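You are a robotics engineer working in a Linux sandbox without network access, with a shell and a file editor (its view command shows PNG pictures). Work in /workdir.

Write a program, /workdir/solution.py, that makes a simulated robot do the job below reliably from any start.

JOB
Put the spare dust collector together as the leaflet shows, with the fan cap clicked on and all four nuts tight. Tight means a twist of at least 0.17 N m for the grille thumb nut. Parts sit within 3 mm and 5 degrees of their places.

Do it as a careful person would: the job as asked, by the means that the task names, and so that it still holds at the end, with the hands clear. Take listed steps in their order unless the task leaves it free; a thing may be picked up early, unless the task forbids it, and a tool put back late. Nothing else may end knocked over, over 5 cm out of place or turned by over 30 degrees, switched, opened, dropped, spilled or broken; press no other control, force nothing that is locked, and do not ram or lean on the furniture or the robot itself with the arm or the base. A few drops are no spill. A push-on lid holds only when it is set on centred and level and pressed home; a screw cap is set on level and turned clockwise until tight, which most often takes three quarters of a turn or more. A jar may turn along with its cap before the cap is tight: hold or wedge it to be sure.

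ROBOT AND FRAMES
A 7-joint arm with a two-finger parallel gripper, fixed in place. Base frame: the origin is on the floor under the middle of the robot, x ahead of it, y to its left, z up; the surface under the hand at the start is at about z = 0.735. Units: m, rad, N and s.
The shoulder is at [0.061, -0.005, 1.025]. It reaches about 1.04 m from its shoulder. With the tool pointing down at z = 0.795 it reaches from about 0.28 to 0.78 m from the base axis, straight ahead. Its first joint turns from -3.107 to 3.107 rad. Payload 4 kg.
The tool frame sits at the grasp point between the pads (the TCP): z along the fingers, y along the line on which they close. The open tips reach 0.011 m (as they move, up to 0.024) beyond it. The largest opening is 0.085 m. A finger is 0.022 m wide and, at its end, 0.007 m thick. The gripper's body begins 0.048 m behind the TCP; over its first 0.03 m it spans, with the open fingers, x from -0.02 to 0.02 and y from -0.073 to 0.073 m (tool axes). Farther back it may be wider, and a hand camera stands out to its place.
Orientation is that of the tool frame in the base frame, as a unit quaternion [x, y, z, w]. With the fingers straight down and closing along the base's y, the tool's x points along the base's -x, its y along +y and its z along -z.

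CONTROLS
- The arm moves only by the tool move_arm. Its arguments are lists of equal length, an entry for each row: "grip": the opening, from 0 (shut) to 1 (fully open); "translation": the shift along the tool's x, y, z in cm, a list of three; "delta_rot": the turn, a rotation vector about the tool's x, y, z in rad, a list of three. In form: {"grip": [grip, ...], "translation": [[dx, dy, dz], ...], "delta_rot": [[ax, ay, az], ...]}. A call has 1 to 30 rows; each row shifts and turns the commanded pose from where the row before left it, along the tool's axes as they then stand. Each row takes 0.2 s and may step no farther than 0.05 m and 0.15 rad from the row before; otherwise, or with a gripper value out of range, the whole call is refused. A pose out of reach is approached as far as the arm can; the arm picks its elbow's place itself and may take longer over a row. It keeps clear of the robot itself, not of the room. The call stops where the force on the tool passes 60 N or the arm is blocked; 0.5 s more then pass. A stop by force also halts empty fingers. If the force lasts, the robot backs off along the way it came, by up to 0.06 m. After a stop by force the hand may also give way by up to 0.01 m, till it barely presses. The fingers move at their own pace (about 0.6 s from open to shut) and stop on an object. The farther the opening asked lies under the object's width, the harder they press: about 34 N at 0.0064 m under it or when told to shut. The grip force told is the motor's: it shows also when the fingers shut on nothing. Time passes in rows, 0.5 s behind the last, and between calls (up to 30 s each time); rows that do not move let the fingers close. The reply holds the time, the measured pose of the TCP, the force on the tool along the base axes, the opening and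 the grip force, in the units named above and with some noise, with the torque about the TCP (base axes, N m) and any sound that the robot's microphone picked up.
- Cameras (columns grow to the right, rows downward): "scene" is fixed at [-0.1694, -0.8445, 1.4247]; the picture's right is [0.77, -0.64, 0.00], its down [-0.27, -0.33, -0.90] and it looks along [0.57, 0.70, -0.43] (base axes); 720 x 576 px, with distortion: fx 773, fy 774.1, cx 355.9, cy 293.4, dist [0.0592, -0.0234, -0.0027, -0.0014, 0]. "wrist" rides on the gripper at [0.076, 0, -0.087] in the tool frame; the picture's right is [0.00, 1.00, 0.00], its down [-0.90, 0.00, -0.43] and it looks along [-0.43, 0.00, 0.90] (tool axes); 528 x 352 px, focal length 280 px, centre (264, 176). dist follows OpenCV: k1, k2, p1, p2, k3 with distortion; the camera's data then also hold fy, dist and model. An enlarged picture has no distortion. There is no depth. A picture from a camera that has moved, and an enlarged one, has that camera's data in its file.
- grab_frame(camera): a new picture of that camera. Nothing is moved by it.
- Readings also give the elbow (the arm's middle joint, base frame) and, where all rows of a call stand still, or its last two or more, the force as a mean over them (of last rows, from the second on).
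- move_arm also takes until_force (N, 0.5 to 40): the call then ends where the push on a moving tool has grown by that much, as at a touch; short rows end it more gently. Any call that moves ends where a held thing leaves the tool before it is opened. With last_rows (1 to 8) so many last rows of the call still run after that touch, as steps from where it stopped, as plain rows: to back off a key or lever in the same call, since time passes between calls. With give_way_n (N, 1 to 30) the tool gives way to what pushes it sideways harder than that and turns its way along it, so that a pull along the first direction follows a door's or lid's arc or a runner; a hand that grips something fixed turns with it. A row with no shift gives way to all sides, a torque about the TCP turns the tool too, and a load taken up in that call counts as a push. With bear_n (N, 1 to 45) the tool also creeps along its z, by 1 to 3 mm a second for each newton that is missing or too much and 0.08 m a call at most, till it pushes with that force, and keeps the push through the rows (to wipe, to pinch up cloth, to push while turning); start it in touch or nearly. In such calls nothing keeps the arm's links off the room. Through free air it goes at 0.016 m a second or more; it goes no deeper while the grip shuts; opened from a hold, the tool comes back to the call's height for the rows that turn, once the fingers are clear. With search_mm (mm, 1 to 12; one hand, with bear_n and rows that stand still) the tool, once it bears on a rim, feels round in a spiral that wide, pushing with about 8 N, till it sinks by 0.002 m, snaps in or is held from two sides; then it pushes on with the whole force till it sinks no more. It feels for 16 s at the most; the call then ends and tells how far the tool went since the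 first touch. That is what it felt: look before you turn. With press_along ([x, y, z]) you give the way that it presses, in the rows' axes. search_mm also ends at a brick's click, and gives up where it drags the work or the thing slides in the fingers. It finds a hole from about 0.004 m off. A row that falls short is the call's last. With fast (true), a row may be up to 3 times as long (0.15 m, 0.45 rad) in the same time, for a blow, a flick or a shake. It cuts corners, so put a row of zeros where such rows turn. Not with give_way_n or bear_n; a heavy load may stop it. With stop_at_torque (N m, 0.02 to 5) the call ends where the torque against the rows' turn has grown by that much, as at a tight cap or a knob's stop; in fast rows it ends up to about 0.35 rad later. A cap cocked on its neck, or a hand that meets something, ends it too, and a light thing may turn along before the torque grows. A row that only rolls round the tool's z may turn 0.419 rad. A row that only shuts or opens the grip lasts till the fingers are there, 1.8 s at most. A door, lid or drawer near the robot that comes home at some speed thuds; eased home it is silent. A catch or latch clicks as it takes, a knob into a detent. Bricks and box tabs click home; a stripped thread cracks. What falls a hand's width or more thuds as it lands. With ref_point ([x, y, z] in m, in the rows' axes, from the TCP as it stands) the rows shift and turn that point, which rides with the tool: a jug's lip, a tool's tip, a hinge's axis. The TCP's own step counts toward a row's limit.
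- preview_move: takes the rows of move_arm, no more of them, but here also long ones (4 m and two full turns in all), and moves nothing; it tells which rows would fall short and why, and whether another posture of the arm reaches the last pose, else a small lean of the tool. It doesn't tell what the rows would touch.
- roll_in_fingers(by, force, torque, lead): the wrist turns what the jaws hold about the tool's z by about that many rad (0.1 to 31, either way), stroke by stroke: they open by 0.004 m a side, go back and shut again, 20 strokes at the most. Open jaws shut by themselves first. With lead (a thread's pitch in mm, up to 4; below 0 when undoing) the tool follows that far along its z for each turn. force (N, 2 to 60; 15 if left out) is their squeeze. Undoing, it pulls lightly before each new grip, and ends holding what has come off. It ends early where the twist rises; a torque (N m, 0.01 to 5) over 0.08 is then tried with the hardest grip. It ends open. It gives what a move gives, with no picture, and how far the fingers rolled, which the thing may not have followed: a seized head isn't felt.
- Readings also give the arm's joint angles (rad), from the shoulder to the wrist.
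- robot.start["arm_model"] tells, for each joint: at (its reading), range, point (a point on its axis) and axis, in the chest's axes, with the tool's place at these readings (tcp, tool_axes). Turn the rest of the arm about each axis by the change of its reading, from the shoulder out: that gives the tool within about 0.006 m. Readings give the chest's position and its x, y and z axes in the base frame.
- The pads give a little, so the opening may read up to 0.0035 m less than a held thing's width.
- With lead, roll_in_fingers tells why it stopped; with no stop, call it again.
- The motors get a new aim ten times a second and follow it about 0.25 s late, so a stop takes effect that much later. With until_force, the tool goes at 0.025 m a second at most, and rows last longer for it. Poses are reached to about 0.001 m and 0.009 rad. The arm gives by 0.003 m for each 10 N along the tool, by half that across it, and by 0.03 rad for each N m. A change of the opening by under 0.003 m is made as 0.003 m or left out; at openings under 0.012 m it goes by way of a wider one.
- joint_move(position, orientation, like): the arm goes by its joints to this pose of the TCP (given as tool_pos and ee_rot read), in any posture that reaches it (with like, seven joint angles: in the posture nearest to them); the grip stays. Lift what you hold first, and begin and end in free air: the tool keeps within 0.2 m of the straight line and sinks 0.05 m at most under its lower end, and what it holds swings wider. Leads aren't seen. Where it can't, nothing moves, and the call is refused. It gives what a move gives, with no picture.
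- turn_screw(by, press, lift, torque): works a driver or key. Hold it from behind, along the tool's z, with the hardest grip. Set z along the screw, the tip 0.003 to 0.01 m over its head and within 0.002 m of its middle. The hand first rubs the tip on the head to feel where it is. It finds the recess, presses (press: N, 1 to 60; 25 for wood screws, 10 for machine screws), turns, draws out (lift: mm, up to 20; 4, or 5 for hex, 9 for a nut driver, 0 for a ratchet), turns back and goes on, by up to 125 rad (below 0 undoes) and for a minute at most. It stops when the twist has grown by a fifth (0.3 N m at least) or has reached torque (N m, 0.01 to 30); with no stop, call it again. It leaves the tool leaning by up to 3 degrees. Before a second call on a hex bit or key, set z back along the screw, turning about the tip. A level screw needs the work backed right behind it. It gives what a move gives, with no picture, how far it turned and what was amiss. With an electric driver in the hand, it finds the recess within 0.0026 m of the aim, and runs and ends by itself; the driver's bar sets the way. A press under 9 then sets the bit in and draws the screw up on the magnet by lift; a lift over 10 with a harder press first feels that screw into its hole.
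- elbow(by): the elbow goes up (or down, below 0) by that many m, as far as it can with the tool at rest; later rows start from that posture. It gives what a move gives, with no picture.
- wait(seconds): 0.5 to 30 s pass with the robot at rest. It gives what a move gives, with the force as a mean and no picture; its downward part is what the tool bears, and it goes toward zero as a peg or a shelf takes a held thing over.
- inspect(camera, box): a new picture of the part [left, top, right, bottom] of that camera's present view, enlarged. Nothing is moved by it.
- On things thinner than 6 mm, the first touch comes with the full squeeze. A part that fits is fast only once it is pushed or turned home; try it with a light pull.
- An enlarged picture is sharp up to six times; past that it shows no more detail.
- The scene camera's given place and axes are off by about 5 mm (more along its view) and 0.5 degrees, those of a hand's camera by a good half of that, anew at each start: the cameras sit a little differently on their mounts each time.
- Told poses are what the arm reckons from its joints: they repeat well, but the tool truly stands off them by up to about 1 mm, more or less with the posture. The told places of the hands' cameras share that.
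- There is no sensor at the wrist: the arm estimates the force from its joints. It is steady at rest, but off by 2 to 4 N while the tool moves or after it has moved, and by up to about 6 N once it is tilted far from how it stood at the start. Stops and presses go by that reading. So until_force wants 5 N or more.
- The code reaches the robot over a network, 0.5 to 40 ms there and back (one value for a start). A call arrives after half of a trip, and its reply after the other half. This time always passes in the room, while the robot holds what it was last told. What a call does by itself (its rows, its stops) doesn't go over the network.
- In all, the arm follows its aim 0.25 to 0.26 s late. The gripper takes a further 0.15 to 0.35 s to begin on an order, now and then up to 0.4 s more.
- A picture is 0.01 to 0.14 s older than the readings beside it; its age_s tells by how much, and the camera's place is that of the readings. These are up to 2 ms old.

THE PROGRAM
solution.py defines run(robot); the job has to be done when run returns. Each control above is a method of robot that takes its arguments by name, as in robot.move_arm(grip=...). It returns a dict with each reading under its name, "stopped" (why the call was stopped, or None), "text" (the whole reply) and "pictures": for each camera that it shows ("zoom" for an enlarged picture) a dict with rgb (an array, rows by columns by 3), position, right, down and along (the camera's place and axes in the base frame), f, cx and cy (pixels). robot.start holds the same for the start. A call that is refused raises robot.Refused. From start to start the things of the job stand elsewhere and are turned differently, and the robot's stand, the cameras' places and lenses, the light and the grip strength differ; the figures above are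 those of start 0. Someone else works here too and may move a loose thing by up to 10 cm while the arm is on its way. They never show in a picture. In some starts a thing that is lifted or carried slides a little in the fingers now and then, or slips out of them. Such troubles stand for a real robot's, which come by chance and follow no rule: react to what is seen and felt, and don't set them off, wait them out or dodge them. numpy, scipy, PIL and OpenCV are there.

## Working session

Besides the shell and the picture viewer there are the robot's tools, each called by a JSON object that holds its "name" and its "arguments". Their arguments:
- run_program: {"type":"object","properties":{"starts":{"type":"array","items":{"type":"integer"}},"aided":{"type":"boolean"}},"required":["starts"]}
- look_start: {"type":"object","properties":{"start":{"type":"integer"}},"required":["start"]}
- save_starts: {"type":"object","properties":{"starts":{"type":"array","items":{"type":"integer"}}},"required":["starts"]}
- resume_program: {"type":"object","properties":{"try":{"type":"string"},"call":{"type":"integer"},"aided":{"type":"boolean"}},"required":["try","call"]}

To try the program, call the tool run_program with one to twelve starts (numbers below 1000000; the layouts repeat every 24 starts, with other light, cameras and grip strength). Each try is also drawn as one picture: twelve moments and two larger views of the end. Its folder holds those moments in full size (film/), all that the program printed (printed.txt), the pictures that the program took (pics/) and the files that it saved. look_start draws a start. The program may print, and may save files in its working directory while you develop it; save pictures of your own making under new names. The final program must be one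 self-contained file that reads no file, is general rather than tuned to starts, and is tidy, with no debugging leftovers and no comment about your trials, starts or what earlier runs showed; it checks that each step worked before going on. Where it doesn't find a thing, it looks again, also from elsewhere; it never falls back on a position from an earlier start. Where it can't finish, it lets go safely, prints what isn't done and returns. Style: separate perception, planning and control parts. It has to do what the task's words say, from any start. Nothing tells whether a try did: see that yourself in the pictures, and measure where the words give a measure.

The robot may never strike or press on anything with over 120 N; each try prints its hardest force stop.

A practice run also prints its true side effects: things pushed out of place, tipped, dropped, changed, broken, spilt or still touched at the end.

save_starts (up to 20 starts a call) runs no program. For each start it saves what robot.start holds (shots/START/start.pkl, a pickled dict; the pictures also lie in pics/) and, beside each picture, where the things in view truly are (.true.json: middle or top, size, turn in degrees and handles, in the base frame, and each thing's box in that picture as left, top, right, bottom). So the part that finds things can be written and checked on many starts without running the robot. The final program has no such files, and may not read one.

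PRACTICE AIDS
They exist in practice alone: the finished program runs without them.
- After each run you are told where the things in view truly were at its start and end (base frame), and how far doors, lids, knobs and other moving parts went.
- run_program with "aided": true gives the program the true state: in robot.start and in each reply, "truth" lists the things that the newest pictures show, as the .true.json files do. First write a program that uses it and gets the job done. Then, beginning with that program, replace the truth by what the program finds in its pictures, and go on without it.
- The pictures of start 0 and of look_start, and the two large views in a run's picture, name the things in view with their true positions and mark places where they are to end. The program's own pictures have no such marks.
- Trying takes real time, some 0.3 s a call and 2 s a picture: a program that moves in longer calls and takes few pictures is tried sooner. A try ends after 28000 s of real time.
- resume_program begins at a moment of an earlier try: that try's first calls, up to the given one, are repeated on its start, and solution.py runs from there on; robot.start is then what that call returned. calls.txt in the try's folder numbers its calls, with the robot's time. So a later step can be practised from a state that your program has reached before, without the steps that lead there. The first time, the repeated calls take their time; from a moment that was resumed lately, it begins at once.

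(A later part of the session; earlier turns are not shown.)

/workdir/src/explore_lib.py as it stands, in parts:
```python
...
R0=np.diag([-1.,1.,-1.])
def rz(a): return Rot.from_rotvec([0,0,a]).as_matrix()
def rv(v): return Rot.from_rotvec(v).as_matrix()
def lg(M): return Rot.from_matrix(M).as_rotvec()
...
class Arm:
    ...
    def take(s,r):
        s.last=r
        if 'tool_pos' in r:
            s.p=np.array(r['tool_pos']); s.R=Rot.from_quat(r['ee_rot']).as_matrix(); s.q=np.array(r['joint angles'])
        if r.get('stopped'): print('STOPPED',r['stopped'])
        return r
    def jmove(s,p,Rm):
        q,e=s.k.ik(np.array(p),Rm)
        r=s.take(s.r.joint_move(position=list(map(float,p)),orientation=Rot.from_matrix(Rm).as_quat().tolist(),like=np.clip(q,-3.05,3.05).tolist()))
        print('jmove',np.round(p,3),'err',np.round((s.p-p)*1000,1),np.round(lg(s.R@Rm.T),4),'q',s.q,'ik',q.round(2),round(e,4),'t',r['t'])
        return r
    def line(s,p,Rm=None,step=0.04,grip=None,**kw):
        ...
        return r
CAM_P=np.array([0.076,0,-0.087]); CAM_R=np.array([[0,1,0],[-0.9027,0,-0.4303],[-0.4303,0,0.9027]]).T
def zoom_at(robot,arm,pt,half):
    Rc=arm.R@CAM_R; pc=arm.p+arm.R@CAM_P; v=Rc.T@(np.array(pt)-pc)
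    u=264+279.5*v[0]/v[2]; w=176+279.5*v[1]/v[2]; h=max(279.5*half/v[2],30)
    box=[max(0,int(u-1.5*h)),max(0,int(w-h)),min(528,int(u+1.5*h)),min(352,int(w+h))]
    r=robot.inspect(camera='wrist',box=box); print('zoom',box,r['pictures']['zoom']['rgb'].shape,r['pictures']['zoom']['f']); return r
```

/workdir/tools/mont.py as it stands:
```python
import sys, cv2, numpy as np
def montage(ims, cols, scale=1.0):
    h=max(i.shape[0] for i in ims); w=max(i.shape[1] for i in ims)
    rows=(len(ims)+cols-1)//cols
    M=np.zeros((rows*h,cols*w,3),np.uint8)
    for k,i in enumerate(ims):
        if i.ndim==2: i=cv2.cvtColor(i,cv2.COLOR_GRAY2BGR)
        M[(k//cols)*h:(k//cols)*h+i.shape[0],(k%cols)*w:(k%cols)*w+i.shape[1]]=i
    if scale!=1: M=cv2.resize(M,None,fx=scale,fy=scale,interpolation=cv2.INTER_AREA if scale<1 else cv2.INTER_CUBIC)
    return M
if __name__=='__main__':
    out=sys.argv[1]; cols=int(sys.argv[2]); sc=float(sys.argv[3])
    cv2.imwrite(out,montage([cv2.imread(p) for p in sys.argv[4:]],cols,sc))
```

View /workdir/view/m.png

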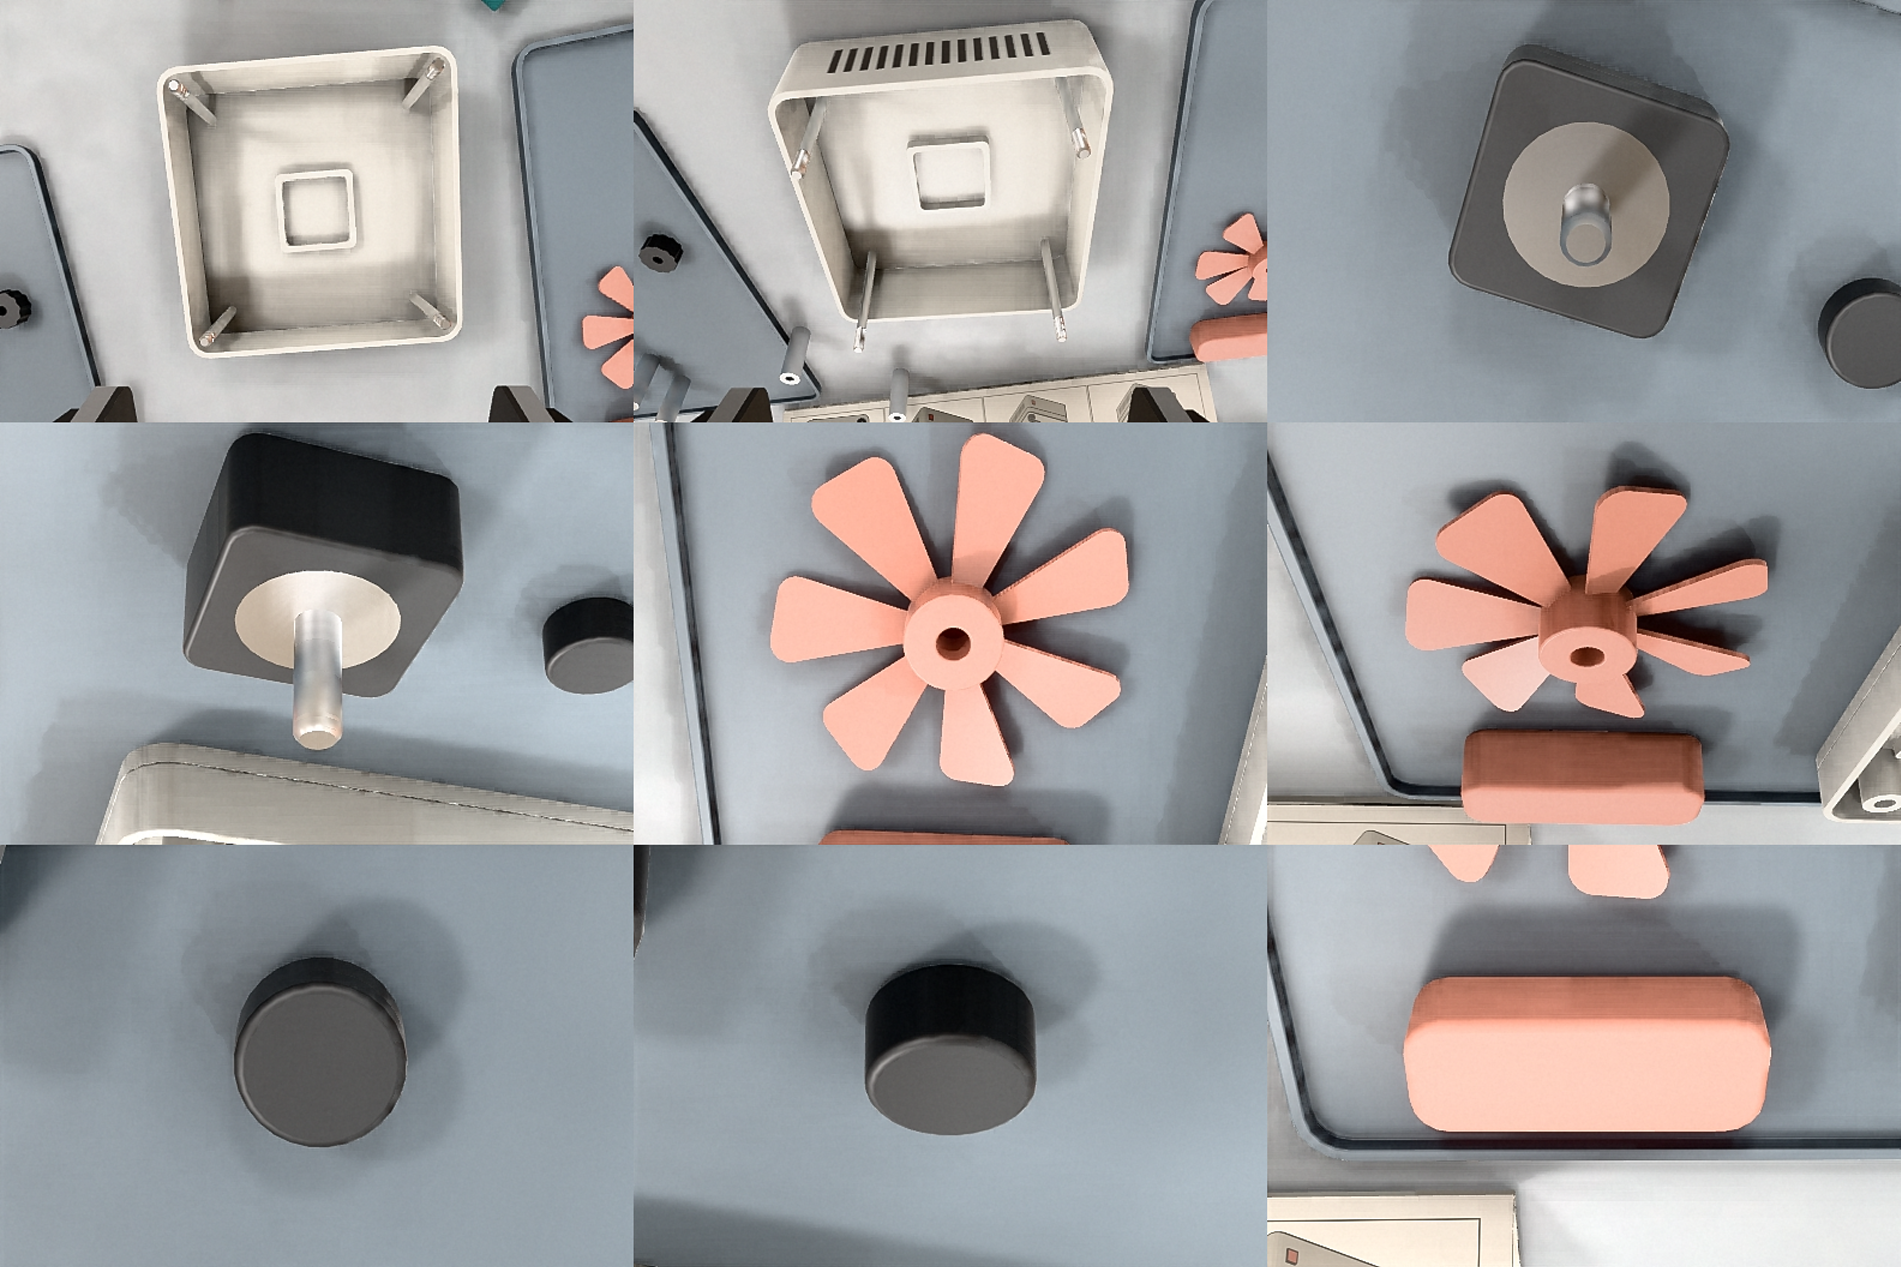

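View /workdir/view/m2.png

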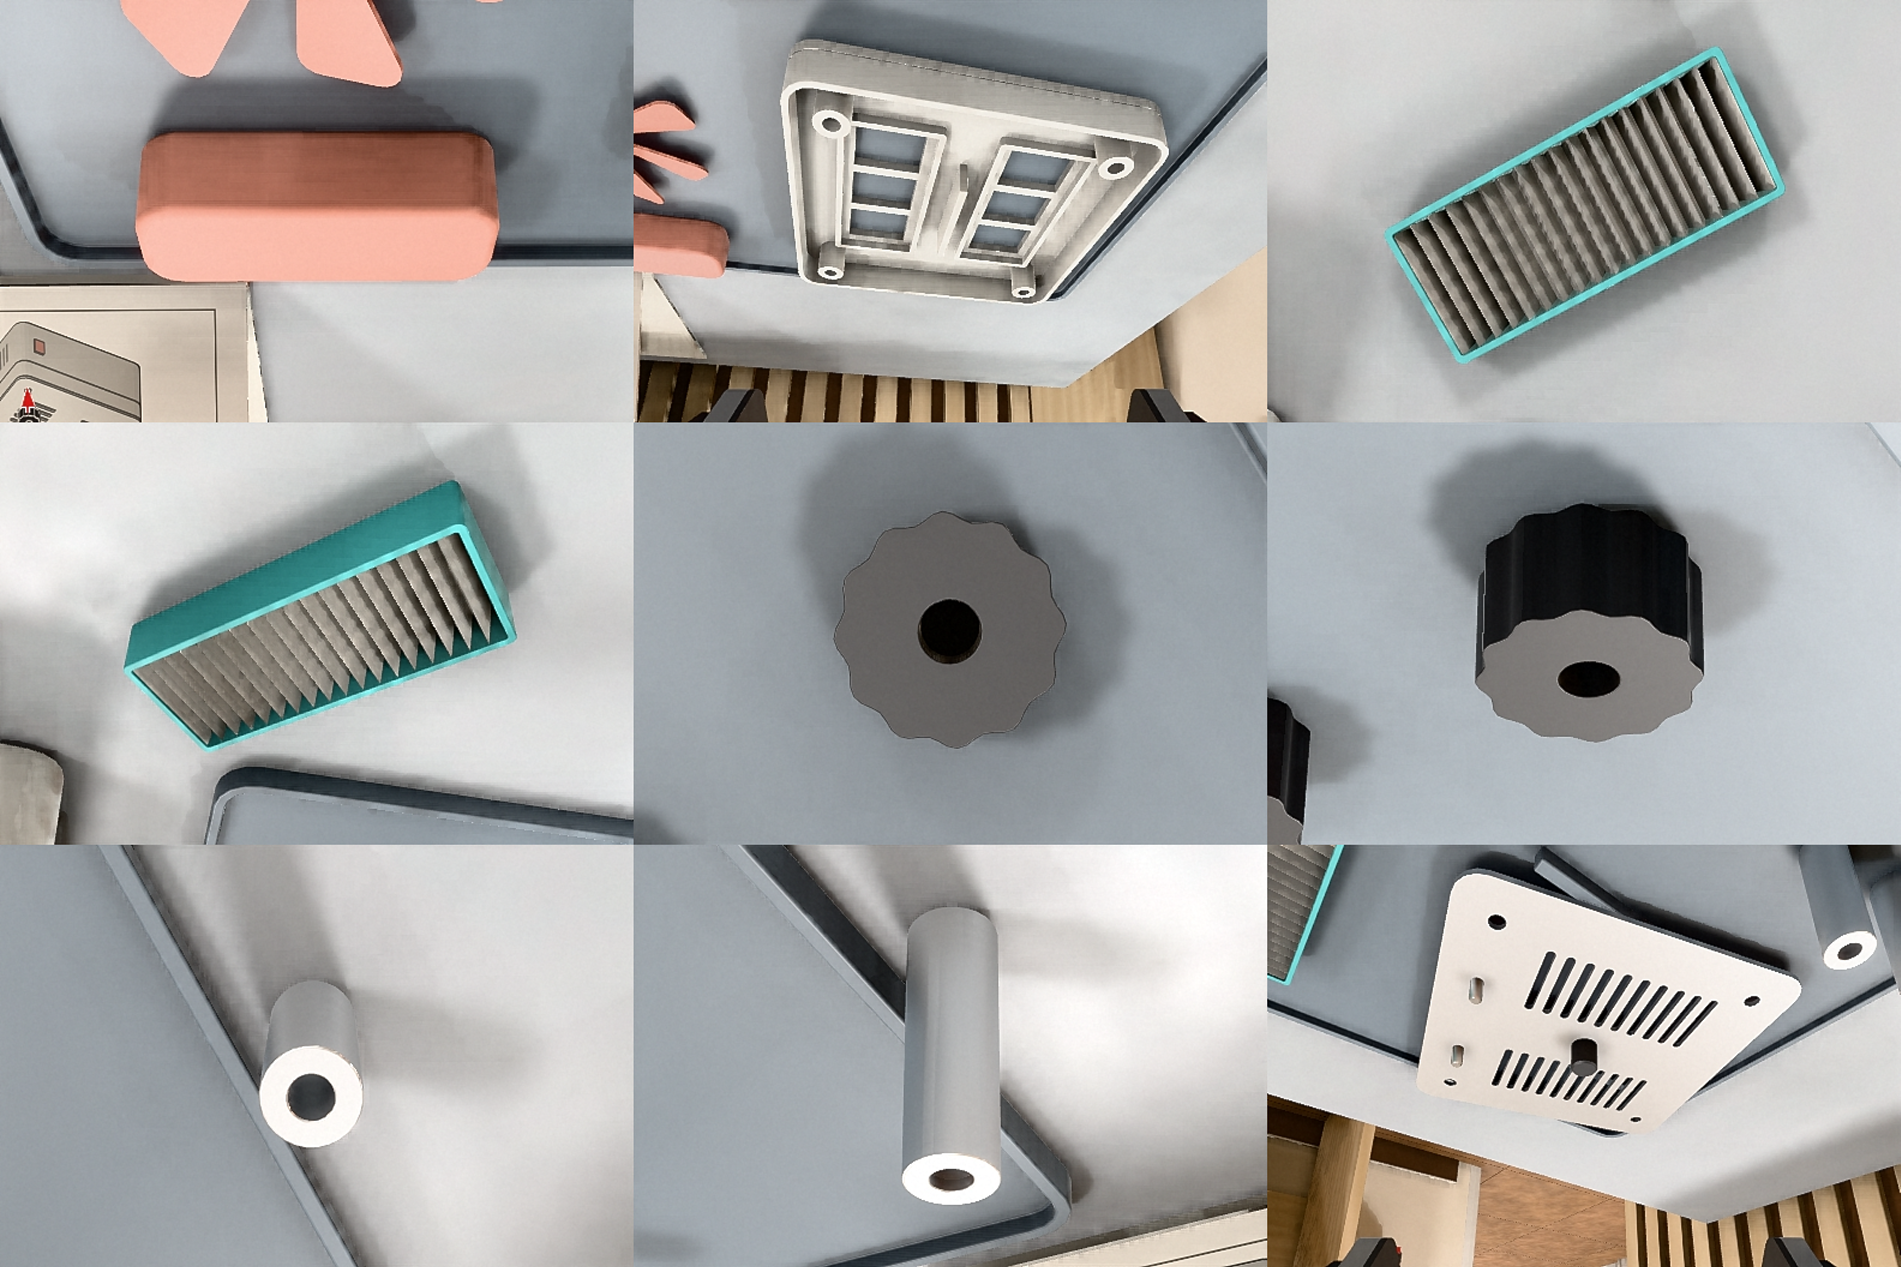

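```bash
cd /workdir; sed -i 's/^CAM_P=np.array(\[0.076,0,-0.087\])/CAM_P=np.array([0.0763,0,-0.0857])/' src/explore_lib.py; sed -i '1a np.set_printoptions(suppress=True,linewidth=200)' src/explore_lib.py
cat src/explore_lib.py > solution.py; cat >> solution.py <<'E'
def run(robot):
    a=Arm(robot)
    Rm=rz(-0.9)@R0; P=np.array([0.45,0.08,0.85])
    a.jmove(P,Rm)
    def still(n=2,g=None):
        if g is not None: a.grip=g
        r=a.take(robot.move_arm(grip=[a.grip]*n,translation=[[0,0,0]]*n,delta_rot=[[0,0,0]]*n))
        print('still',a.p,r['ee_rot'],r.get('mean force'),r['width'],r['finger_force'],r['t']); return r
    def rel():
        w=robot.grab_frame(camera='wrist')['pictures']['wrist']
        print('  cam in tool',(a.R.T@(w['position']-a.p)*1000).round(2))
    for i in range(3): still()
    rel()
    for i in range(4): a.line(P,Rm)
    for i in range(2): still()
    sc=robot.start['pictures']['scene']
    def scene_zoom(pt,h):
        v=np.array([sc['right'],sc['down'],sc['along']])@(pt-sc['position']); u=sc['cx']+sc['f']*v[0]/v[2]; w=sc['cy']+sc['f']*v[1]/v[2]
        robot.inspect(camera='scene',box=[int(u-1.25*h),int(w-h),int(u+1.25*h),int(w+h)])
    for g in (1,0.75,0.5,0.3,0.2,0.1,0.0):
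        still(1,g); still(2); rel()
        scene_zoom(a.p+[0,0,0.05],80)
        a.line([0.45,0.08,0.765],Rm)
        r=a.line([0.45,0.08,0.735],Rm,step=0.002,until_force=5); print(r['text'] if g==1 else '')
        still(3); still(3)
        a.line(a.p+[0,0,0.0005],Rm); still(3)
        a.line(a.p+[0,0,0.0005],Rm); still(3)
        a.line(P,Rm); still(3)
E
```

```text
(no output)
```

{"name": "run_program", "arguments": {"starts": [1]}}

```text
start 1: the program crashed; ended at 79 s after 87 calls; force stops 2, the hardest at 60 N; side effects: dc housing is still touched; picture: runs/005_start1/film.png
truly, at the start (base frame, m): dust collector housing middle [0.555, 0.133, 0.784], turned 137.0 degrees; fan motor middle [0.444, 0.389, 0.757], turned 31.0 degrees; fan wheel middle [0.679, 0.379, 0.747], turned -90.0 degrees; spacer sleeve middle [0.718, 0.066, 0.76], turned 23.0 degrees; spacer sleeve middle [0.687, -0.14, 0.764], turned -46.0 degrees; spacer sleeve middle [0.736, 0.157, 0.76], turned 2.0 degrees; spacer sleeve middle [0.582, -0.232, 0.764], turned -132.0 degrees; filter frame middle [0.695, 0.548, 0.75], turned -90.0 degrees; pleated filter middle [0.553, 0.55, 0.747], turned 0.0 degrees; pleated filter middle [0.52, -0.274, 0.747], turned 0.0 degrees; slotted grille middle [0.695, -0.248, 0.756], turned -90.0 degrees; wrist rest middle [0.763, 0.382, 0.751], turned -90.0 degrees; fan cap middle [0.443, 0.525, 0.74], turned -137.0 degrees; grille thumb nut middle [0.593, -0.058, 0.746], turned 127.0 degrees; grille thumb nut middle [0.741, -0.102, 0.746], turned 116.0 degrees; grille thumb nut middle [0.537, -0.048, 0.746], turned -90.0 degrees
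truly, at the end (base frame, m): dust collector housing middle [0.532, 0.121, 0.784], turned 143.0 degrees; fan motor middle [0.444, 0.389, 0.757], turned 31.0 degrees; fan wheel middle [0.679, 0.379, 0.747], turned -90.0 degrees; spacer sleeve middle [0.718, 0.066, 0.76], turned 23.0 degrees; spacer sleeve middle [0.687, -0.14, 0.764], turned -46.0 degrees; spacer sleeve middle [0.736, 0.157, 0.76], turned 2.0 degrees; spacer sleeve middle [0.582, -0.232, 0.764], turned -132.0 degrees; filter frame middle [0.695, 0.548, 0.75], turned -90.0 degrees; pleated filter middle [0.553, 0.55, 0.747], turned 0.0 degrees; pleated filter middle [0.52, -0.274, 0.747], turned 0.0 degrees; slotted grille middle [0.695, -0.248, 0.756], turned -90.0 degrees; wrist rest middle [0.763, 0.382, 0.751], turned -90.0 degrees; fan cap middle [0.443, 0.525, 0.74], turned -137.0 degrees; grille thumb nut middle [0.741, -0.102, 0.746], turned 116.0 degrees; grille thumb nut middle [0.537, -0.048, 0.746], turned -90.0 degrees; grille thumb nut middle [0.548, -0.13, 0.746], turned 108.0 degrees
, as far along as the tool got
line [0.45  0.08  0.735] err [ 0.   0.7 34.9] [0.0045 0.0001 0.0022] q [ 0.168  0.653 -0.042  2.016  0.045  0.471  2.002] F [-0.2, 0.0, 1.5] w 0.0166 0.0 t 68.1

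still [0.4501 0.0807 0.7699] [0.434, 0.901, 0.002, -0.001] [-0.17, -0.31, 1.25] 0.0166 0.0 69.2
still [0.4501 0.0807 0.7699] [0.434, 0.901, 0.002, -0.001] [-0.09, -0.41, 1.04] 0.0166 0.0 70.3
line [0.4501 0.0807 0.7704] err [ 0.   0.  -0.5] [0.0045 0.0001 0.0022] q [ 0.168  0.653 -0.042  2.016  0.045  0.473  2.   ] F [0.0, -0.4, 1.0] w 0.0166 0.2 t 71.0
still [0.4501 0.0807 0.7699] [0.434, 0.901, 0.002, -0.001] [-0.11, -0.4, 1.02] 0.0166 0.0 72.2
line [0.4501 0.0807 0.7704] err [0.3 0.1 0.5] [-0.0063  0.0053  0.0022] q [ 0.185  0.653 -0.03   2.009  0.052  0.487  1.99 ] F [0.8, 0.3, 1.1] w 0.0166 0.3 t 72.9
still [0.4506 0.0807 0.771 ] [0.434, 0.901, -0.005, 0.0] [1.17, 0.0, 1.13] 0.0166 0.0 74.0
line [0.45 0.08 0.85] err [-0.7 -1.2  0.2] [ 0.0027 -0.0035 -0.0067] q [ 0.145  0.476 -0.066  1.96   0.044  0.702  1.998] F [0.3, 1.3, 1.7] w 0.0166 0.2 t 75.1
still [0.4493 0.0789 0.8497] [0.438, 0.899, 0.002, 0.0] [0.24, 1.3, 1.75] 0.0166 0.0 76.3
still [0.4493 0.0789 0.8497] [0.438, 0.899, 0.002, 0.0] [0.24, 1.28, 1.73] 0.0078 0.1 77.4
still [0.4493 0.0789 0.8497] [0.438, 0.899, 0.002, 0.0] [0.22, 1.29, 1.72] 0.0078 0.1 78.3
  cam in tool [ 76.19   0.01 -85.87]
STOPPED stopped in row 3: the force on the tool passed its limit at 60 N (the readings are from after the stop); the commanded pose is now the measured one
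line [0.45  0.08  0.765] err [-0.7  0.1 54.3] [ 0.0036 -0.0017 -0.0067] q [ 0.15   0.541 -0.065  1.988  0.054  0.611  1.986] F [1.1, -0.9, 0.9] w 0.0078 0.1 t 79.4
Traceback (most recent call last):
  File "solution.py", line 86, in run
    r=a.line([0.45,0.08,0.735],Rm,step=0.002,until_force=5); print(r['text'] if g==1 else '')
  File "solution.py", line 54, in line
    r=s.take(s.r.move_arm(grip=[s.grip]*n,translation=T,delta_rot=D,**kw))
             ~~~~~~~~~~~~^^^^^^^^^^^^^^^^^^^^^^^^^^^^^^^^^^^^^^^^^^^^^^^^
Refused: grip must be a list of 1 to 30 entries
```

```bash
cd /workdir; head -48 runs/005_start1/printed.txt | cut -c1-220; sed -i 's/0\.45,0\.08/0.42,-0.10/g' solution.py; sed -i "s/r=a.line(\[0.42,-0.10,0.735\],Rm,step=0.002/r=a.line([0.42,-0.10,0.740],Rm,step=0.002/" solution.py
```

```text
jmove [0.45 0.08 0.85] err [ 0.2 -0.5 -0.2] [-0.0001  0.0045  0.0022] q [ 0.173  0.482 -0.035  1.95   0.023  0.714  2.023] ik [ 0.2   0.48  0.    1.96 -0.    0.71  2.04] 0.0 t 3.2
still [0.4503 0.0797 0.85  ] [0.434, 0.901, -0.001, -0.002] [-0.59, 2.19, 1.52] 0.0851 0.0 4.1
still [0.4503 0.0797 0.85  ] [0.434, 0.901, -0.001, -0.002] [-0.57, 2.19, 1.5] 0.0851 0.0 5.1
still [0.4503 0.0796 0.85  ] [0.434, 0.901, -0.001, -0.002] [-0.57, 2.2, 1.5] 0.0851 0.1 6.0
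  cam in tool [ 76.36   0.14 -85.99]
line [0.45 0.08 0.85] err [-0.4  0.7  0.1] [ 0.0009 -0.0027  0.0022] q [ 0.171  0.478 -0.037  1.958  0.023  0.702  2.023] F [-0.5, 0.8, 0.3] w 0.0851 0.0 t 6.8
line [0.45 0.08 0.85] err [ 0.1 -0.6  0.2] [ 0.0027 -0.0035 -0.0067] q [ 0.171  0.478 -0.035  1.958  0.021  0.703  2.019] F [1.2, 0.0, -0.3] w 0.0851 0.0 t 7.5
line [0.45 0.08 0.85] err [ 0.   0.6 -0.6] [-0.0001  0.0045  0.0022] q [ 0.173  0.483 -0.037  1.95   0.024  0.714  2.021] F [1.5, -0.7, -0.8] w 0.0851 0.0 t 8.2
line [0.45 0.08 0.85] err [0.3 0.3 0.8] [-0.0026 -0.0054  0.0022] q [ 0.178  0.476 -0.033  1.957  0.03   0.705  2.014] F [-0.2, 0.4, 0.8] w 0.0851 0.1 t 8.9
still [0.4499 0.08   0.8505] [0.434, 0.901, -0.001, 0.002] [1.17, -0.18, 1.25] 0.0851 0.0 9.9
still [0.4499 0.08   0.8505] [0.434, 0.901, -0.001, 0.002] [1.38, -0.16, 1.39] 0.0851 0.1 10.8
still [0.4499 0.08   0.8505] [0.434, 0.901, -0.001, 0.002] [1.38, -0.14, 1.38] 0.0851 0.1 11.5
still [0.4499 0.08   0.8505] [0.434, 0.901, -0.001, 0.002] [1.37, -0.13, 1.37] 0.0851 0.0 12.5
  cam in tool [ 76.35   0.16 -85.74]
line [0.45  0.08  0.765] err [-0.2 -0.4 -0.2] [-0.0035 -0.0027  0.0022] q [ 0.178  0.665 -0.033  2.021  0.054  0.457  1.991] F [0.8, -0.6, 0.7] w 0.0851 0.0 t 13.7
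STOPPED stopped in row 7: the force on the tool changed by as much as was asked; the commanded pose now lies on the row's line, as far along as the tool got
line [0.45  0.08  0.735] err [ 0.5  0.4 21.5] [ 0.0054 -0.0026 -0.0067] q [ 0.164  0.686 -0.044  2.023  0.052  0.431  1.99 ] F [-1.9, 0.1, -0.1] w 0.0851 0.1 t 15.7
t: 15.7
tool_pos: [0.4505, 0.0804, 0.7565]
ee_rot: [0.438, 0.899, 0.003, 0.0]
wrist_force: [-1.9, 0.1, -0.1]
moment: [-0.13, -0.32, 0.17]
width: 0.0851
finger_force: 0.1
joint angles: [0.164, 0.686, -0.044, 2.023, 0.052, 0.431, 1.99]
elbow: [0.3229, 0.038, 1.351]
joints allow a turn about the tool's z of: [6.283, -2.094]
chest position: [0.0001, -0.0, 1.025]
chest axes: [[1.0, 0.0, 0.0], [0.0, 1.0, 0.0], [0.0, 0.0, 1.0]]
stopped in row 7: the force on the tool changed by as much as was asked; the commanded pose now lies on the row's line, as far along as the tool got
still [0.4502 0.079  0.7564] [0.438, 0.899, 0.002, -0.001] [-0.74, 0.65, 0.37] 0.0851 0.5 16.8
still [0.4502 0.079  0.7564] [0.438, 0.899, 0.002, -0.001] [-0.17, 0.68, 0.59] 0.0851 0.0 17.9
line [0.4502 0.079  0.7569] err [-0.1  0.  -0.4] [-0.0026 -0.0054  0.0022] q [ 0.175  0.682 -0.035  2.026  0.061  0.429  1.988] F [0.1, 0.6, 0.4] w 0.0851 0.1 t 18.6
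still [0.4501 0.0791 0.7565] [0.434, 0.901, 0.0, 0.002] [0.15, 0.6, 0.6] 0.0851 0.0 19.8
line [0.4501 0.0791 0.757 ] err [ 0.3  0.  -0.2] [-0.0063  0.0053  0.0022] q [ 0.176  0.686 -0.033  2.018  0.061  0.445  1.986] F [-0.9, 1.2, 2.2] w 0.0851 0.2 t 20.5
still [0.4504 0.0791 0.7568] [0.434, 0.901, -0.003, 0.0] [-0.65, 1.25, 2.04] 0.0851 0.4 21.6
line [0.45 0.08 0.85] err [0.2 0.4 1. ] [0.0071 0.001  0.0022] q [ 0.134  0.48  -0.084  1.953  0.051  0.71   1.997] F [0.1, 0.3, 0.1] w 0.0851 0.0 t 22.9
still [0.4501 0.0803 0.8504] [0.434, 0.901, 0.002, -0.002] [-0.37, 0.38, 0.27] 0.0851 0.1 24.1
still [0.4501 0.0803 0.8504] [0.434, 0.901, 0.002, -0.002] [-0.36, 0.37, 0.26] 0.064 0.0 25.2
still [0.4501 0.0803 0.8504] [0.434, 0.901, 0.002, -0.002] [-0.34, 0.36, 0.25] 0.064 0.0 26.1
  cam in tool [ 76.44  -0.02 -85.69]
line [0.45  0.08  0.765] err [3.5 3.1 1.2] [-0.0045 -0.0001  0.0022] q [ 0.182  0.667 -0.035  2.004  0.054  0.473  1.986] F [5.9, 5.8, 3.5] w 0.0696 3.8 t 27.5
STOPPED stopped in row 8: the force on the tool changed by as much as was asked; the commanded pose now lies on the row's line, as far along as the tool got
line [0.45  0.08  0.735] err [ 2.8  2.5 20.1] [-0.0071 -0.001   0.004 ] q [ 0.188  0.691 -0.03   2.012  0.063  0.44   1.977] F [1.4, 3.4, 2.5] w 0.0681 1.9 t 29.7

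still [0.4521 0.0816 0.7555] [0.433, 0.901, -0.001, 0.002] [-1.11, 0.37, 2.96] 0.0655 0.2 30.9
still [0.4522 0.0817 0.7555] [0.433, 0.901, -0.001, 0.002] [-0.92, -0.5, 3.78] 0.0655 0.4 32.0
line [0.4522 0.0817 0.756 ] err [ 0.4  0.3 -0.1] [-0.0053 -0.0019  0.004 ] q [ 0.182  0.689 -0.035  2.014  0.061  0.44   1.981] F [-1.5, 0.5, 3.8] w 0.0655 0.3 t 32.7
```

{"name": "run_program", "arguments": {"starts": [1], "aided": true}}

```text
start 1: the program ran to its end; ended at 106 s after 109 calls; force stops 0; side effects: none; picture: runs/006_start1/film.png
truly, at the start (base frame, m): dust collector housing middle [0.555, 0.133, 0.784], turned 137.0 degrees; fan motor middle [0.444, 0.389, 0.757], turned 31.0 degrees; fan wheel middle [0.679, 0.379, 0.747], turned -90.0 degrees; spacer sleeve middle [0.718, 0.066, 0.76], turned 23.0 degrees; spacer sleeve middle [0.687, -0.14, 0.764], turned -46.0 degrees; spacer sleeve middle [0.736, 0.157, 0.76], turned 2.0 degrees; spacer sleeve middle [0.582, -0.232, 0.764], turned -132.0 degrees; filter frame middle [0.695, 0.548, 0.75], turned -90.0 degrees; pleated filter middle [0.553, 0.55, 0.747], turned 0.0 degrees; pleated filter middle [0.52, -0.274, 0.747], turned 0.0 degrees; slotted grille middle [0.695, -0.248, 0.756], turned -90.0 degrees; wrist rest middle [0.763, 0.382, 0.751], turned -90.0 degrees; fan cap middle [0.443, 0.525, 0.74], turned -137.0 degrees; grille thumb nut middle [0.593, -0.058, 0.746], turned 127.0 degrees; grille thumb nut middle [0.741, -0.102, 0.746], turned 116.0 degrees; grille thumb nut middle [0.537, -0.048, 0.746], turned -90.0 degrees
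truly, at the end (base frame, m): dust collector housing middle [0.555, 0.133, 0.784], turned 137.0 degrees; fan motor middle [0.444, 0.389, 0.757], turned 31.0 degrees; fan wheel middle [0.679, 0.379, 0.747], turned -90.0 degrees; spacer sleeve middle [0.718, 0.066, 0.76], turned 23.0 degrees; spacer sleeve middle [0.687, -0.14, 0.764], turned -46.0 degrees; spacer sleeve middle [0.736, 0.157, 0.76], turned 2.0 degrees; spacer sleeve middle [0.582, -0.232, 0.764], turned -132.0 degrees; filter frame middle [0.695, 0.548, 0.75], turned -90.0 degrees; pleated filter middle [0.553, 0.55, 0.747], turned 0.0 degrees; pleated filter middle [0.52, -0.274, 0.747], turned 0.0 degrees; slotted grille middle [0.695, -0.248, 0.756], turned -90.0 degrees; wrist rest middle [0.763, 0.382, 0.751], turned -90.0 degrees; fan cap middle [0.443, 0.525, 0.74], turned -137.0 degrees; grille thumb nut middle [0.593, -0.058, 0.746], turned 127.0 degrees; grille thumb nut middle [0.741, -0.102, 0.746], turned 116.0 degrees; grille thumb nut middle [0.537, -0.048, 0.746], turned -90.0 degrees
 -0.7] 0.0085 0.1 86.3
line [ 0.4204 -0.1002  0.7596] err [ 0.   0.2 -0.5] [-0.0018  0.0009  0.0004] q [-0.309  0.653 -0.051  2.101  0.087  0.387  2.431] F [-0.6, 1.0, -0.6] w 0.0085 0.0 t 87.1
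still [ 0.4204 -0.1001  0.7591] [0.435, 0.901, -0.001, 0.0] [-0.6, 0.87, -0.57] 0.0085 0.0 88.2
line [ 0.4204 -0.1001  0.7596] err [0.1 0.  0.9] [-0.0018  0.0009  0.0004] q [-0.311  0.649 -0.051  2.101  0.087  0.391  2.431] F [-0.8, -1.2, 0.2] w 0.0085 0.0 t 88.9
still [ 0.4203 -0.1001  0.7603] [0.435, 0.901, -0.001, 0.0] [-0.8, -1.08, 0.15] 0.0085 0.1 90.1
line [ 0.42 -0.1   0.85] err [-0.7  0.7  0.2] [-0.0009 -0.0018 -0.0005] q [-0.354  0.44  -0.105  2.035  0.07   0.667  2.445] F [1.2, 0.7, 0.0] w 0.0085 0.0 t 91.2
still [ 0.42   -0.0998  0.8496] [0.435, 0.9, 0.002, 0.001] [-0.02, 0.06, 0.22] 0.0085 0.0 92.3
still [ 0.42   -0.0998  0.8496] [0.435, 0.9, 0.002, 0.0] [-0.06, 0.14, 0.12] 0.0 31.1 93.5
still [ 0.42   -0.0997  0.8496] [0.435, 0.9, 0.002, 0.0] [-0.04, 0.15, 0.12] 0.0 31.2 94.4
  cam in tool [ 76.56   0.02 -85.87]
line [ 0.42  -0.1    0.765] err [-0.2 -0.5  0. ] [-0.0035 -0.0027 -0.0005] q [-0.328  0.637 -0.073  2.101  0.119  0.403  2.4  ] F [-0.5, 0.1, 1.0] w 0.0 31.4 t 95.6
STOPPED stopped in row 6: the force on the tool changed by as much as was asked; the commanded pose now lies on the row's line, as far along as the tool got
line [ 0.42 -0.1   0.74] err [-0.2 -0.7 18.8] [-0.0027 -0.0009  0.0022] q [-0.328  0.654 -0.073  2.105  0.124  0.384  2.396] F [0.6, -0.9, -0.1] w 0.0 30.9 t 97.3

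still [ 0.4199 -0.1008  0.7588] [0.434, 0.901, -0.001, 0.002] [0.67, -0.81, -0.21] 0.0 30.8 98.4
still [ 0.4199 -0.1008  0.7588] [0.434, 0.901, -0.001, 0.002] [0.74, -0.83, -0.28] 0.0 31.5 99.6
line [ 0.4199 -0.1008  0.7593] err [ 0.   0.2 -0.5] [0.0045 0.0001 0.0004] q [-0.34   0.656 -0.084  2.1    0.12   0.393  2.405] F [0.0, 1.3, -0.8] w 0.0 31.3 t 100.3
still [ 0.4199 -0.1008  0.7588] [0.435, 0.901, 0.002, -0.001] [0.01, 1.37, -0.74] 0.0 31.0 101.4
line [ 0.4199 -0.1008  0.7593] err [ 0.2 -0.5  0.9] [-0.0035 -0.0027 -0.0094] q [-0.328  0.651 -0.072  2.103  0.12   0.387  2.391] F [0.3, 0.8, -0.9] w 0.0 32.0 t 102.1
still [ 0.4199 -0.1003  0.7597] [0.438, 0.899, -0.001, 0.002] [0.44, 1.07, -0.34] 0.0 32.0 103.3
line [ 0.42 -0.1   0.85] err [ 0.3 -0.1  0.4] [-0.0009  0.0027  0.0004] q [-0.377  0.447 -0.14   2.025  0.098  0.681  2.417] F [-0.3, 0.5, 1.5] w 0.0 31.5 t 104.4
still [ 0.42   -0.1003  0.8499] [0.435, 0.901, -0.001, -0.003] [-0.3, 0.75, 1.48] 0.0 31.1 105.5
```

```bash
cd /workdir; grep -A2 "0.74\] err" runs/006_start1/printed.txt | grep -v "^--\|^$\|^t:\|^tool" | cut -c1-170; head -16 runs/006_start1/printed.txt | cut -c1-170; python3 - <<'E'
import sys; sys.path.insert(0,'tools')
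from mont import montage
import cv2,glob
z=sorted(glob.glob('runs/006_start1/pics/*zoom.png')); w=sorted(glob.glob('runs/006_start1/pics/*wrist.png'))
ims=[cv2.resize(cv2.imread(z[i]),(528,422)) for i in (0,2,4)]+[cv2.imread(w[i]) for i in (2,4,6)]
cv2.imwrite('view/m.png',montage(ims,3))
E
```

```text
line [ 0.42 -0.1   0.74] err [ 0.  -0.5  5.7] [ 0.0009  0.0018 -0.0041] q [-0.297  0.688 -0.03   2.103  0.056  0.354  2.461] F [-0.8, -0.5, 0.7] w 0.0851 0.0 t 17.0
line [ 0.42 -0.1   0.74] err [ 0.3 -0.6 12.8] [ 0.0017  0.0036 -0.0023] q [-0.293  0.67  -0.024  2.1    0.042  0.377  2.473] F [2.5, -1.1, 1.5] w 0.0644 0.1 t 31.0
still [ 0.4203 -0.1005  0.7528] [0.436, 0.9, -0.001, -0.002] [2.54, -1.23, 1.41] 0.064 0.0 32.1
line [ 0.42 -0.1   0.74] err [-0.2 -0.5 17.1] [ 0.0009  0.0018 -0.0005] q [-0.302  0.658 -0.033  2.101  0.051  0.386  2.47 ] F [-0.9, -1.0, 0.7] w 0.0425 0.2 t 44.6
still [ 0.4201 -0.1004  0.7571] [0.435, 0.9, 0.0, -0.001] [-0.74, -0.84, 0.38] 0.0425 0.3 45.7
line [ 0.42 -0.1   0.74] err [ 0.   0.2 18.8] [-0.0018  0.0009 -0.0005] q [-0.297  0.653 -0.031  2.101  0.056  0.389  2.461] F [-0.3, -1.4, -1.5] w 0.0252 0.1 t 58.0
still [ 0.42   -0.0998  0.7588] [0.435, 0.9, -0.002, -0.001] [-0.35, -1.23, -1.74] 0.0252 0.0 59.1
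line [ 0.42 -0.1   0.74] err [ 0.  -0.2 18.9] [-0.0018  0.0009 -0.0005] q [-0.3    0.653 -0.037  2.103  0.063  0.387  2.454] F [-3.1, 0.5, 1.3] w 0.017 0.0 t 70.8
still [ 0.4202 -0.1002  0.7589] [0.435, 0.9, -0.001, 0.0] [-3.08, 0.51, 0.82] 0.017 0.1 72.0
line [ 0.42 -0.1   0.74] err [ 0.3 -0.2 19.1] [0.0062 0.0037 0.0022] q [-0.321  0.654 -0.059  2.096  0.082  0.398  2.44 ] F [0.2, 0.2, -0.3] w 0.0085 0.1 t 84.1
still [ 0.4204 -0.1002  0.7591] [0.434, 0.901, 0.002, -0.003] [0.18, 0.12, -0.55] 0.0085 0.1 85.2
line [ 0.42 -0.1   0.74] err [-0.2 -0.7 18.8] [-0.0027 -0.0009  0.0022] q [-0.328  0.654 -0.073  2.105  0.124  0.384  2.396] F [0.6, -0.9, -0.1] w 0.0 30.9 t 97.3
still [ 0.4199 -0.1008  0.7588] [0.434, 0.901, -0.001, 0.002] [0.67, -0.81, -0.21] 0.0 30.8 98.4
jmove [ 0.42 -0.1   0.85] err [-0.4 -0.1  0.3] [0.0017 0.0036 0.0022] q [-0.297  0.44  -0.03   2.03   0.021  0.675  2.499] ik [-0.27  0.44  0.    2.03 -0.    0.67  2.52] 
still [ 0.42   -0.0998  0.8503] [0.433, 0.901, 0.0, -0.002] [-0.56, -0.36, 0.82] 0.0851 0.0 4.2
still [ 0.42   -0.0998  0.8503] [0.433, 0.901, 0.0, -0.002] [-0.54, -0.36, 0.8] 0.0851 0.1 5.2
still [ 0.42   -0.0998  0.8504] [0.433, 0.901, 0.0, -0.002] [-0.56, -0.35, 0.8] 0.0851 0.1 6.1
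  cam in tool [ 76.35   0.37 -85.93]
line [ 0.42 -0.1   0.85] err [ 0.  -0.3  0.1] [-0.0017 -0.0036 -0.0041] q [-0.295  0.436 -0.028  2.035  0.021  0.667  2.492] F [-0.1, 1.2, 0.8] w 0.0851 0.0 t 7.1
line [ 0.42 -0.1   0.85] err [ 0.1 -0.2  0. ] [-0.0035 -0.0027 -0.0023] q [-0.295  0.438 -0.028  2.035  0.021  0.667  2.491] F [-0.2, 1.1, 0.8] w 0.0851 0.0 t 7.8
line [ 0.42 -0.1   0.85] err [ 0.2  0.  -0.7] [0.0071 0.001  0.0067] q [-0.305  0.442 -0.037  2.03   0.016  0.672  2.508] F [1.2, -0.4, 1.2] w 0.0851 0.1 t 8.6
line [ 0.42 -0.1   0.85] err [-0.3  0.3  0.1] [-0.0009 -0.0018 -0.0023] q [-0.295  0.436 -0.03   2.035  0.021  0.667  2.491] F [0.6, -0.4, 0.5] w 0.0851 0.2 t 9.3
still [ 0.4197 -0.0998  0.8501] [0.436, 0.9, 0.0, 0.001] [0.61, -0.33, 0.51] 0.0851 0.0 10.2
still [ 0.4197 -0.0998  0.8501] [0.436, 0.9, 0.0, 0.001] [0.6, -0.32, 0.5] 0.0851 0.0 11.1
still [ 0.4197 -0.0998  0.8501] [0.436, 0.9, 0.0, 0.001] [0.6, -0.29, 0.48] 0.0851 0.0 11.9
still [ 0.4197 -0.0998  0.8501] [0.436, 0.9, 0.0, 0.001] [0.58, -0.29, 0.48] 0.0851 0.2 12.8
  cam in tool [ 76.14   0.45 -85.74]
line [ 0.42  -0.1    0.765] err [-0.2 -0.3 -0.3] [-0.0001  0.0045 -0.0023] q [-0.297  0.639 -0.03   2.096  0.047  0.412  2.466] F [0.5, -1.2, 0.6] w 0.0851 0.0 t 14.0
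STOPPED stopped in row 12: the force on the tool changed by as much as was asked; the commanded pose now lies on the row's line, as far along as the tool got
```

View /workdir/view/m.png

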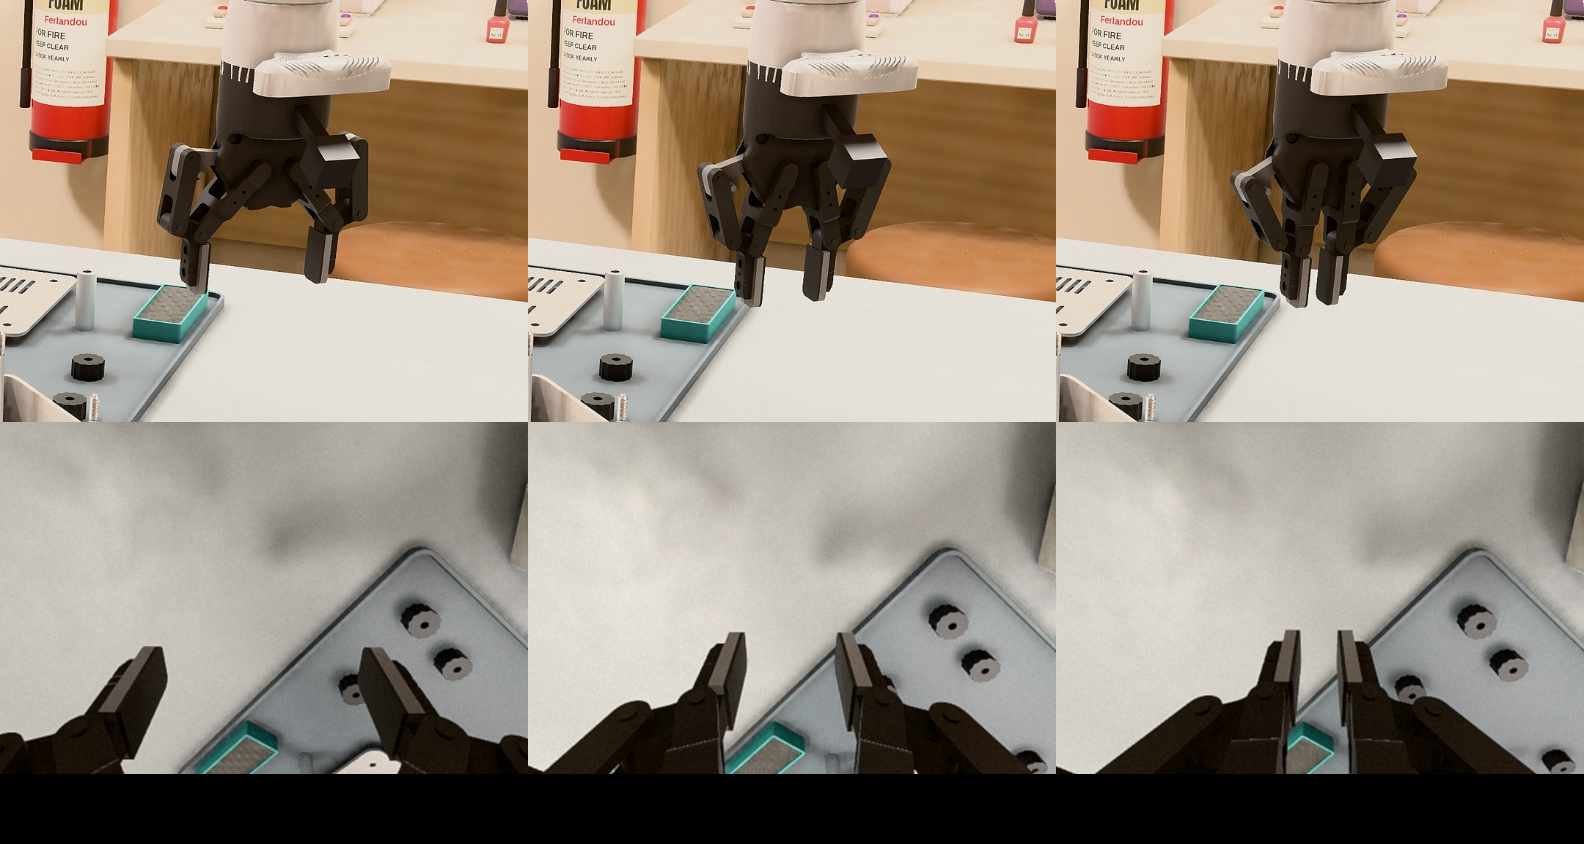

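```bash
cd /workdir; cat src/explore_lib.py > solution.py; cat >> solution.py <<'E'
def run(robot):
    a=Arm(robot); T={}
    for t in robot.start['truth']: T.setdefault(t['name'],[]).append(t)
    Rm=rz(-0.9)@R0; P=np.array([0.56,0.13,0.90])
    a.jmove(P,Rm); C=P.copy()
    def mv(d,n=1,tail=0):
        nonlocal C
        d=np.array(d,float)/1000; C=C+d
        rows=[(Rm.T@d/n*100).tolist()]*n+[[0,0,0]]*tail
        r=a.take(robot.move_arm(grip=[1]*len(rows),translation=rows,delta_rot=[[0,0,0]]*len(rows)))
        print('mv',d*1000,n,tail,'err',((a.p-C)*1000).round(1),(lg(a.R@Rm.T)*1000).round(0),a.q,r['wrist_force'])
    for k in range(3):
        mv([0,0,20],2); mv([0,0,-20],2)
    for k in range(2):
        mv([0,0,20],10); mv([0,0,-20],10)
    for k in range(8): mv([0.3,0,0])
    for k in range(8): mv([0,0.3,0])
    for k in range(8): mv([0,0,-1])
    for k in range(3): mv([0,0,0],1,5)
    log=[]
    def view(name,k,half,dist,views):
        c=np.array(T[name][k]['centre']); az=math.atan2(c[1],c[0]-0.06)
        for yaw_rel,tilt in views:
            Rm=rz(az+yaw_rel)@rv([0,-tilt,0])@R0
            Rc=Rm@CAM_R; d=Rc@np.array([0,-0.2,1.]); d/=np.linalg.norm(d)
            p=c-dist*d-Rm@CAM_P
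            Rl=rz(az)@rv([0,-0.3,0])@rz(-az)
            for attempt in range(3):
                try:
                    if p[2]<0.87 and name.startswith('dust'): break
                    a.line(a.p+[0,0,max(0,0.92-a.p[2])]) if a.p[2]<0.9 and np.hypot(*a.p[:2])<0.7 else None
                    a.jmove(p,Rm); robot.wait(seconds=0.5); z=zoom_at(robot,a,c,half)['pictures']['zoom']
                    log.append(dict(name=name,truth=T[name][k],pic=z,p=a.p,R=a.R,q=a.q)); break
                except robot.Refused as e:
                    print('refused',name,tilt,e); Rm=Rl@Rm; p=c+Rl@(p-c)
    V=[(-0.5,-0.15),(-0.5,0.5),(-1.7,0.0),(-1.7,0.5),(-4.6,0.0),(-4.6,0.5)]
    view('dust collector housing',0,0.12,0.30,V+[(-3.1,0.0),(-2.4,0.2),(-3.9,0.2)])
    view('dust collector housing',0,0.035,0.26,[(-0.5,-0.15),(-1.7,0.2),(-4.6,0.2)])
    view('fan motor',0,0.035,0.22,V)
    view('fan wheel',0,0.055,0.22,V)
    view('fan cap',0,0.02,0.22,V)
    view('wrist rest',0,0.05,0.25,V)
    view('filter frame',0,0.11,0.28,V)
    view('pleated filter',0,0.055,0.22,V)
    view('grille thumb nut',0,0.02,0.22,V)
    view('spacer sleeve',3,0.035,0.24,V)
    view('slotted grille',0,0.11,0.28,V)
    pickle.dump(log,open('views.pkl','wb'))
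E
```

```text
(no output)
```

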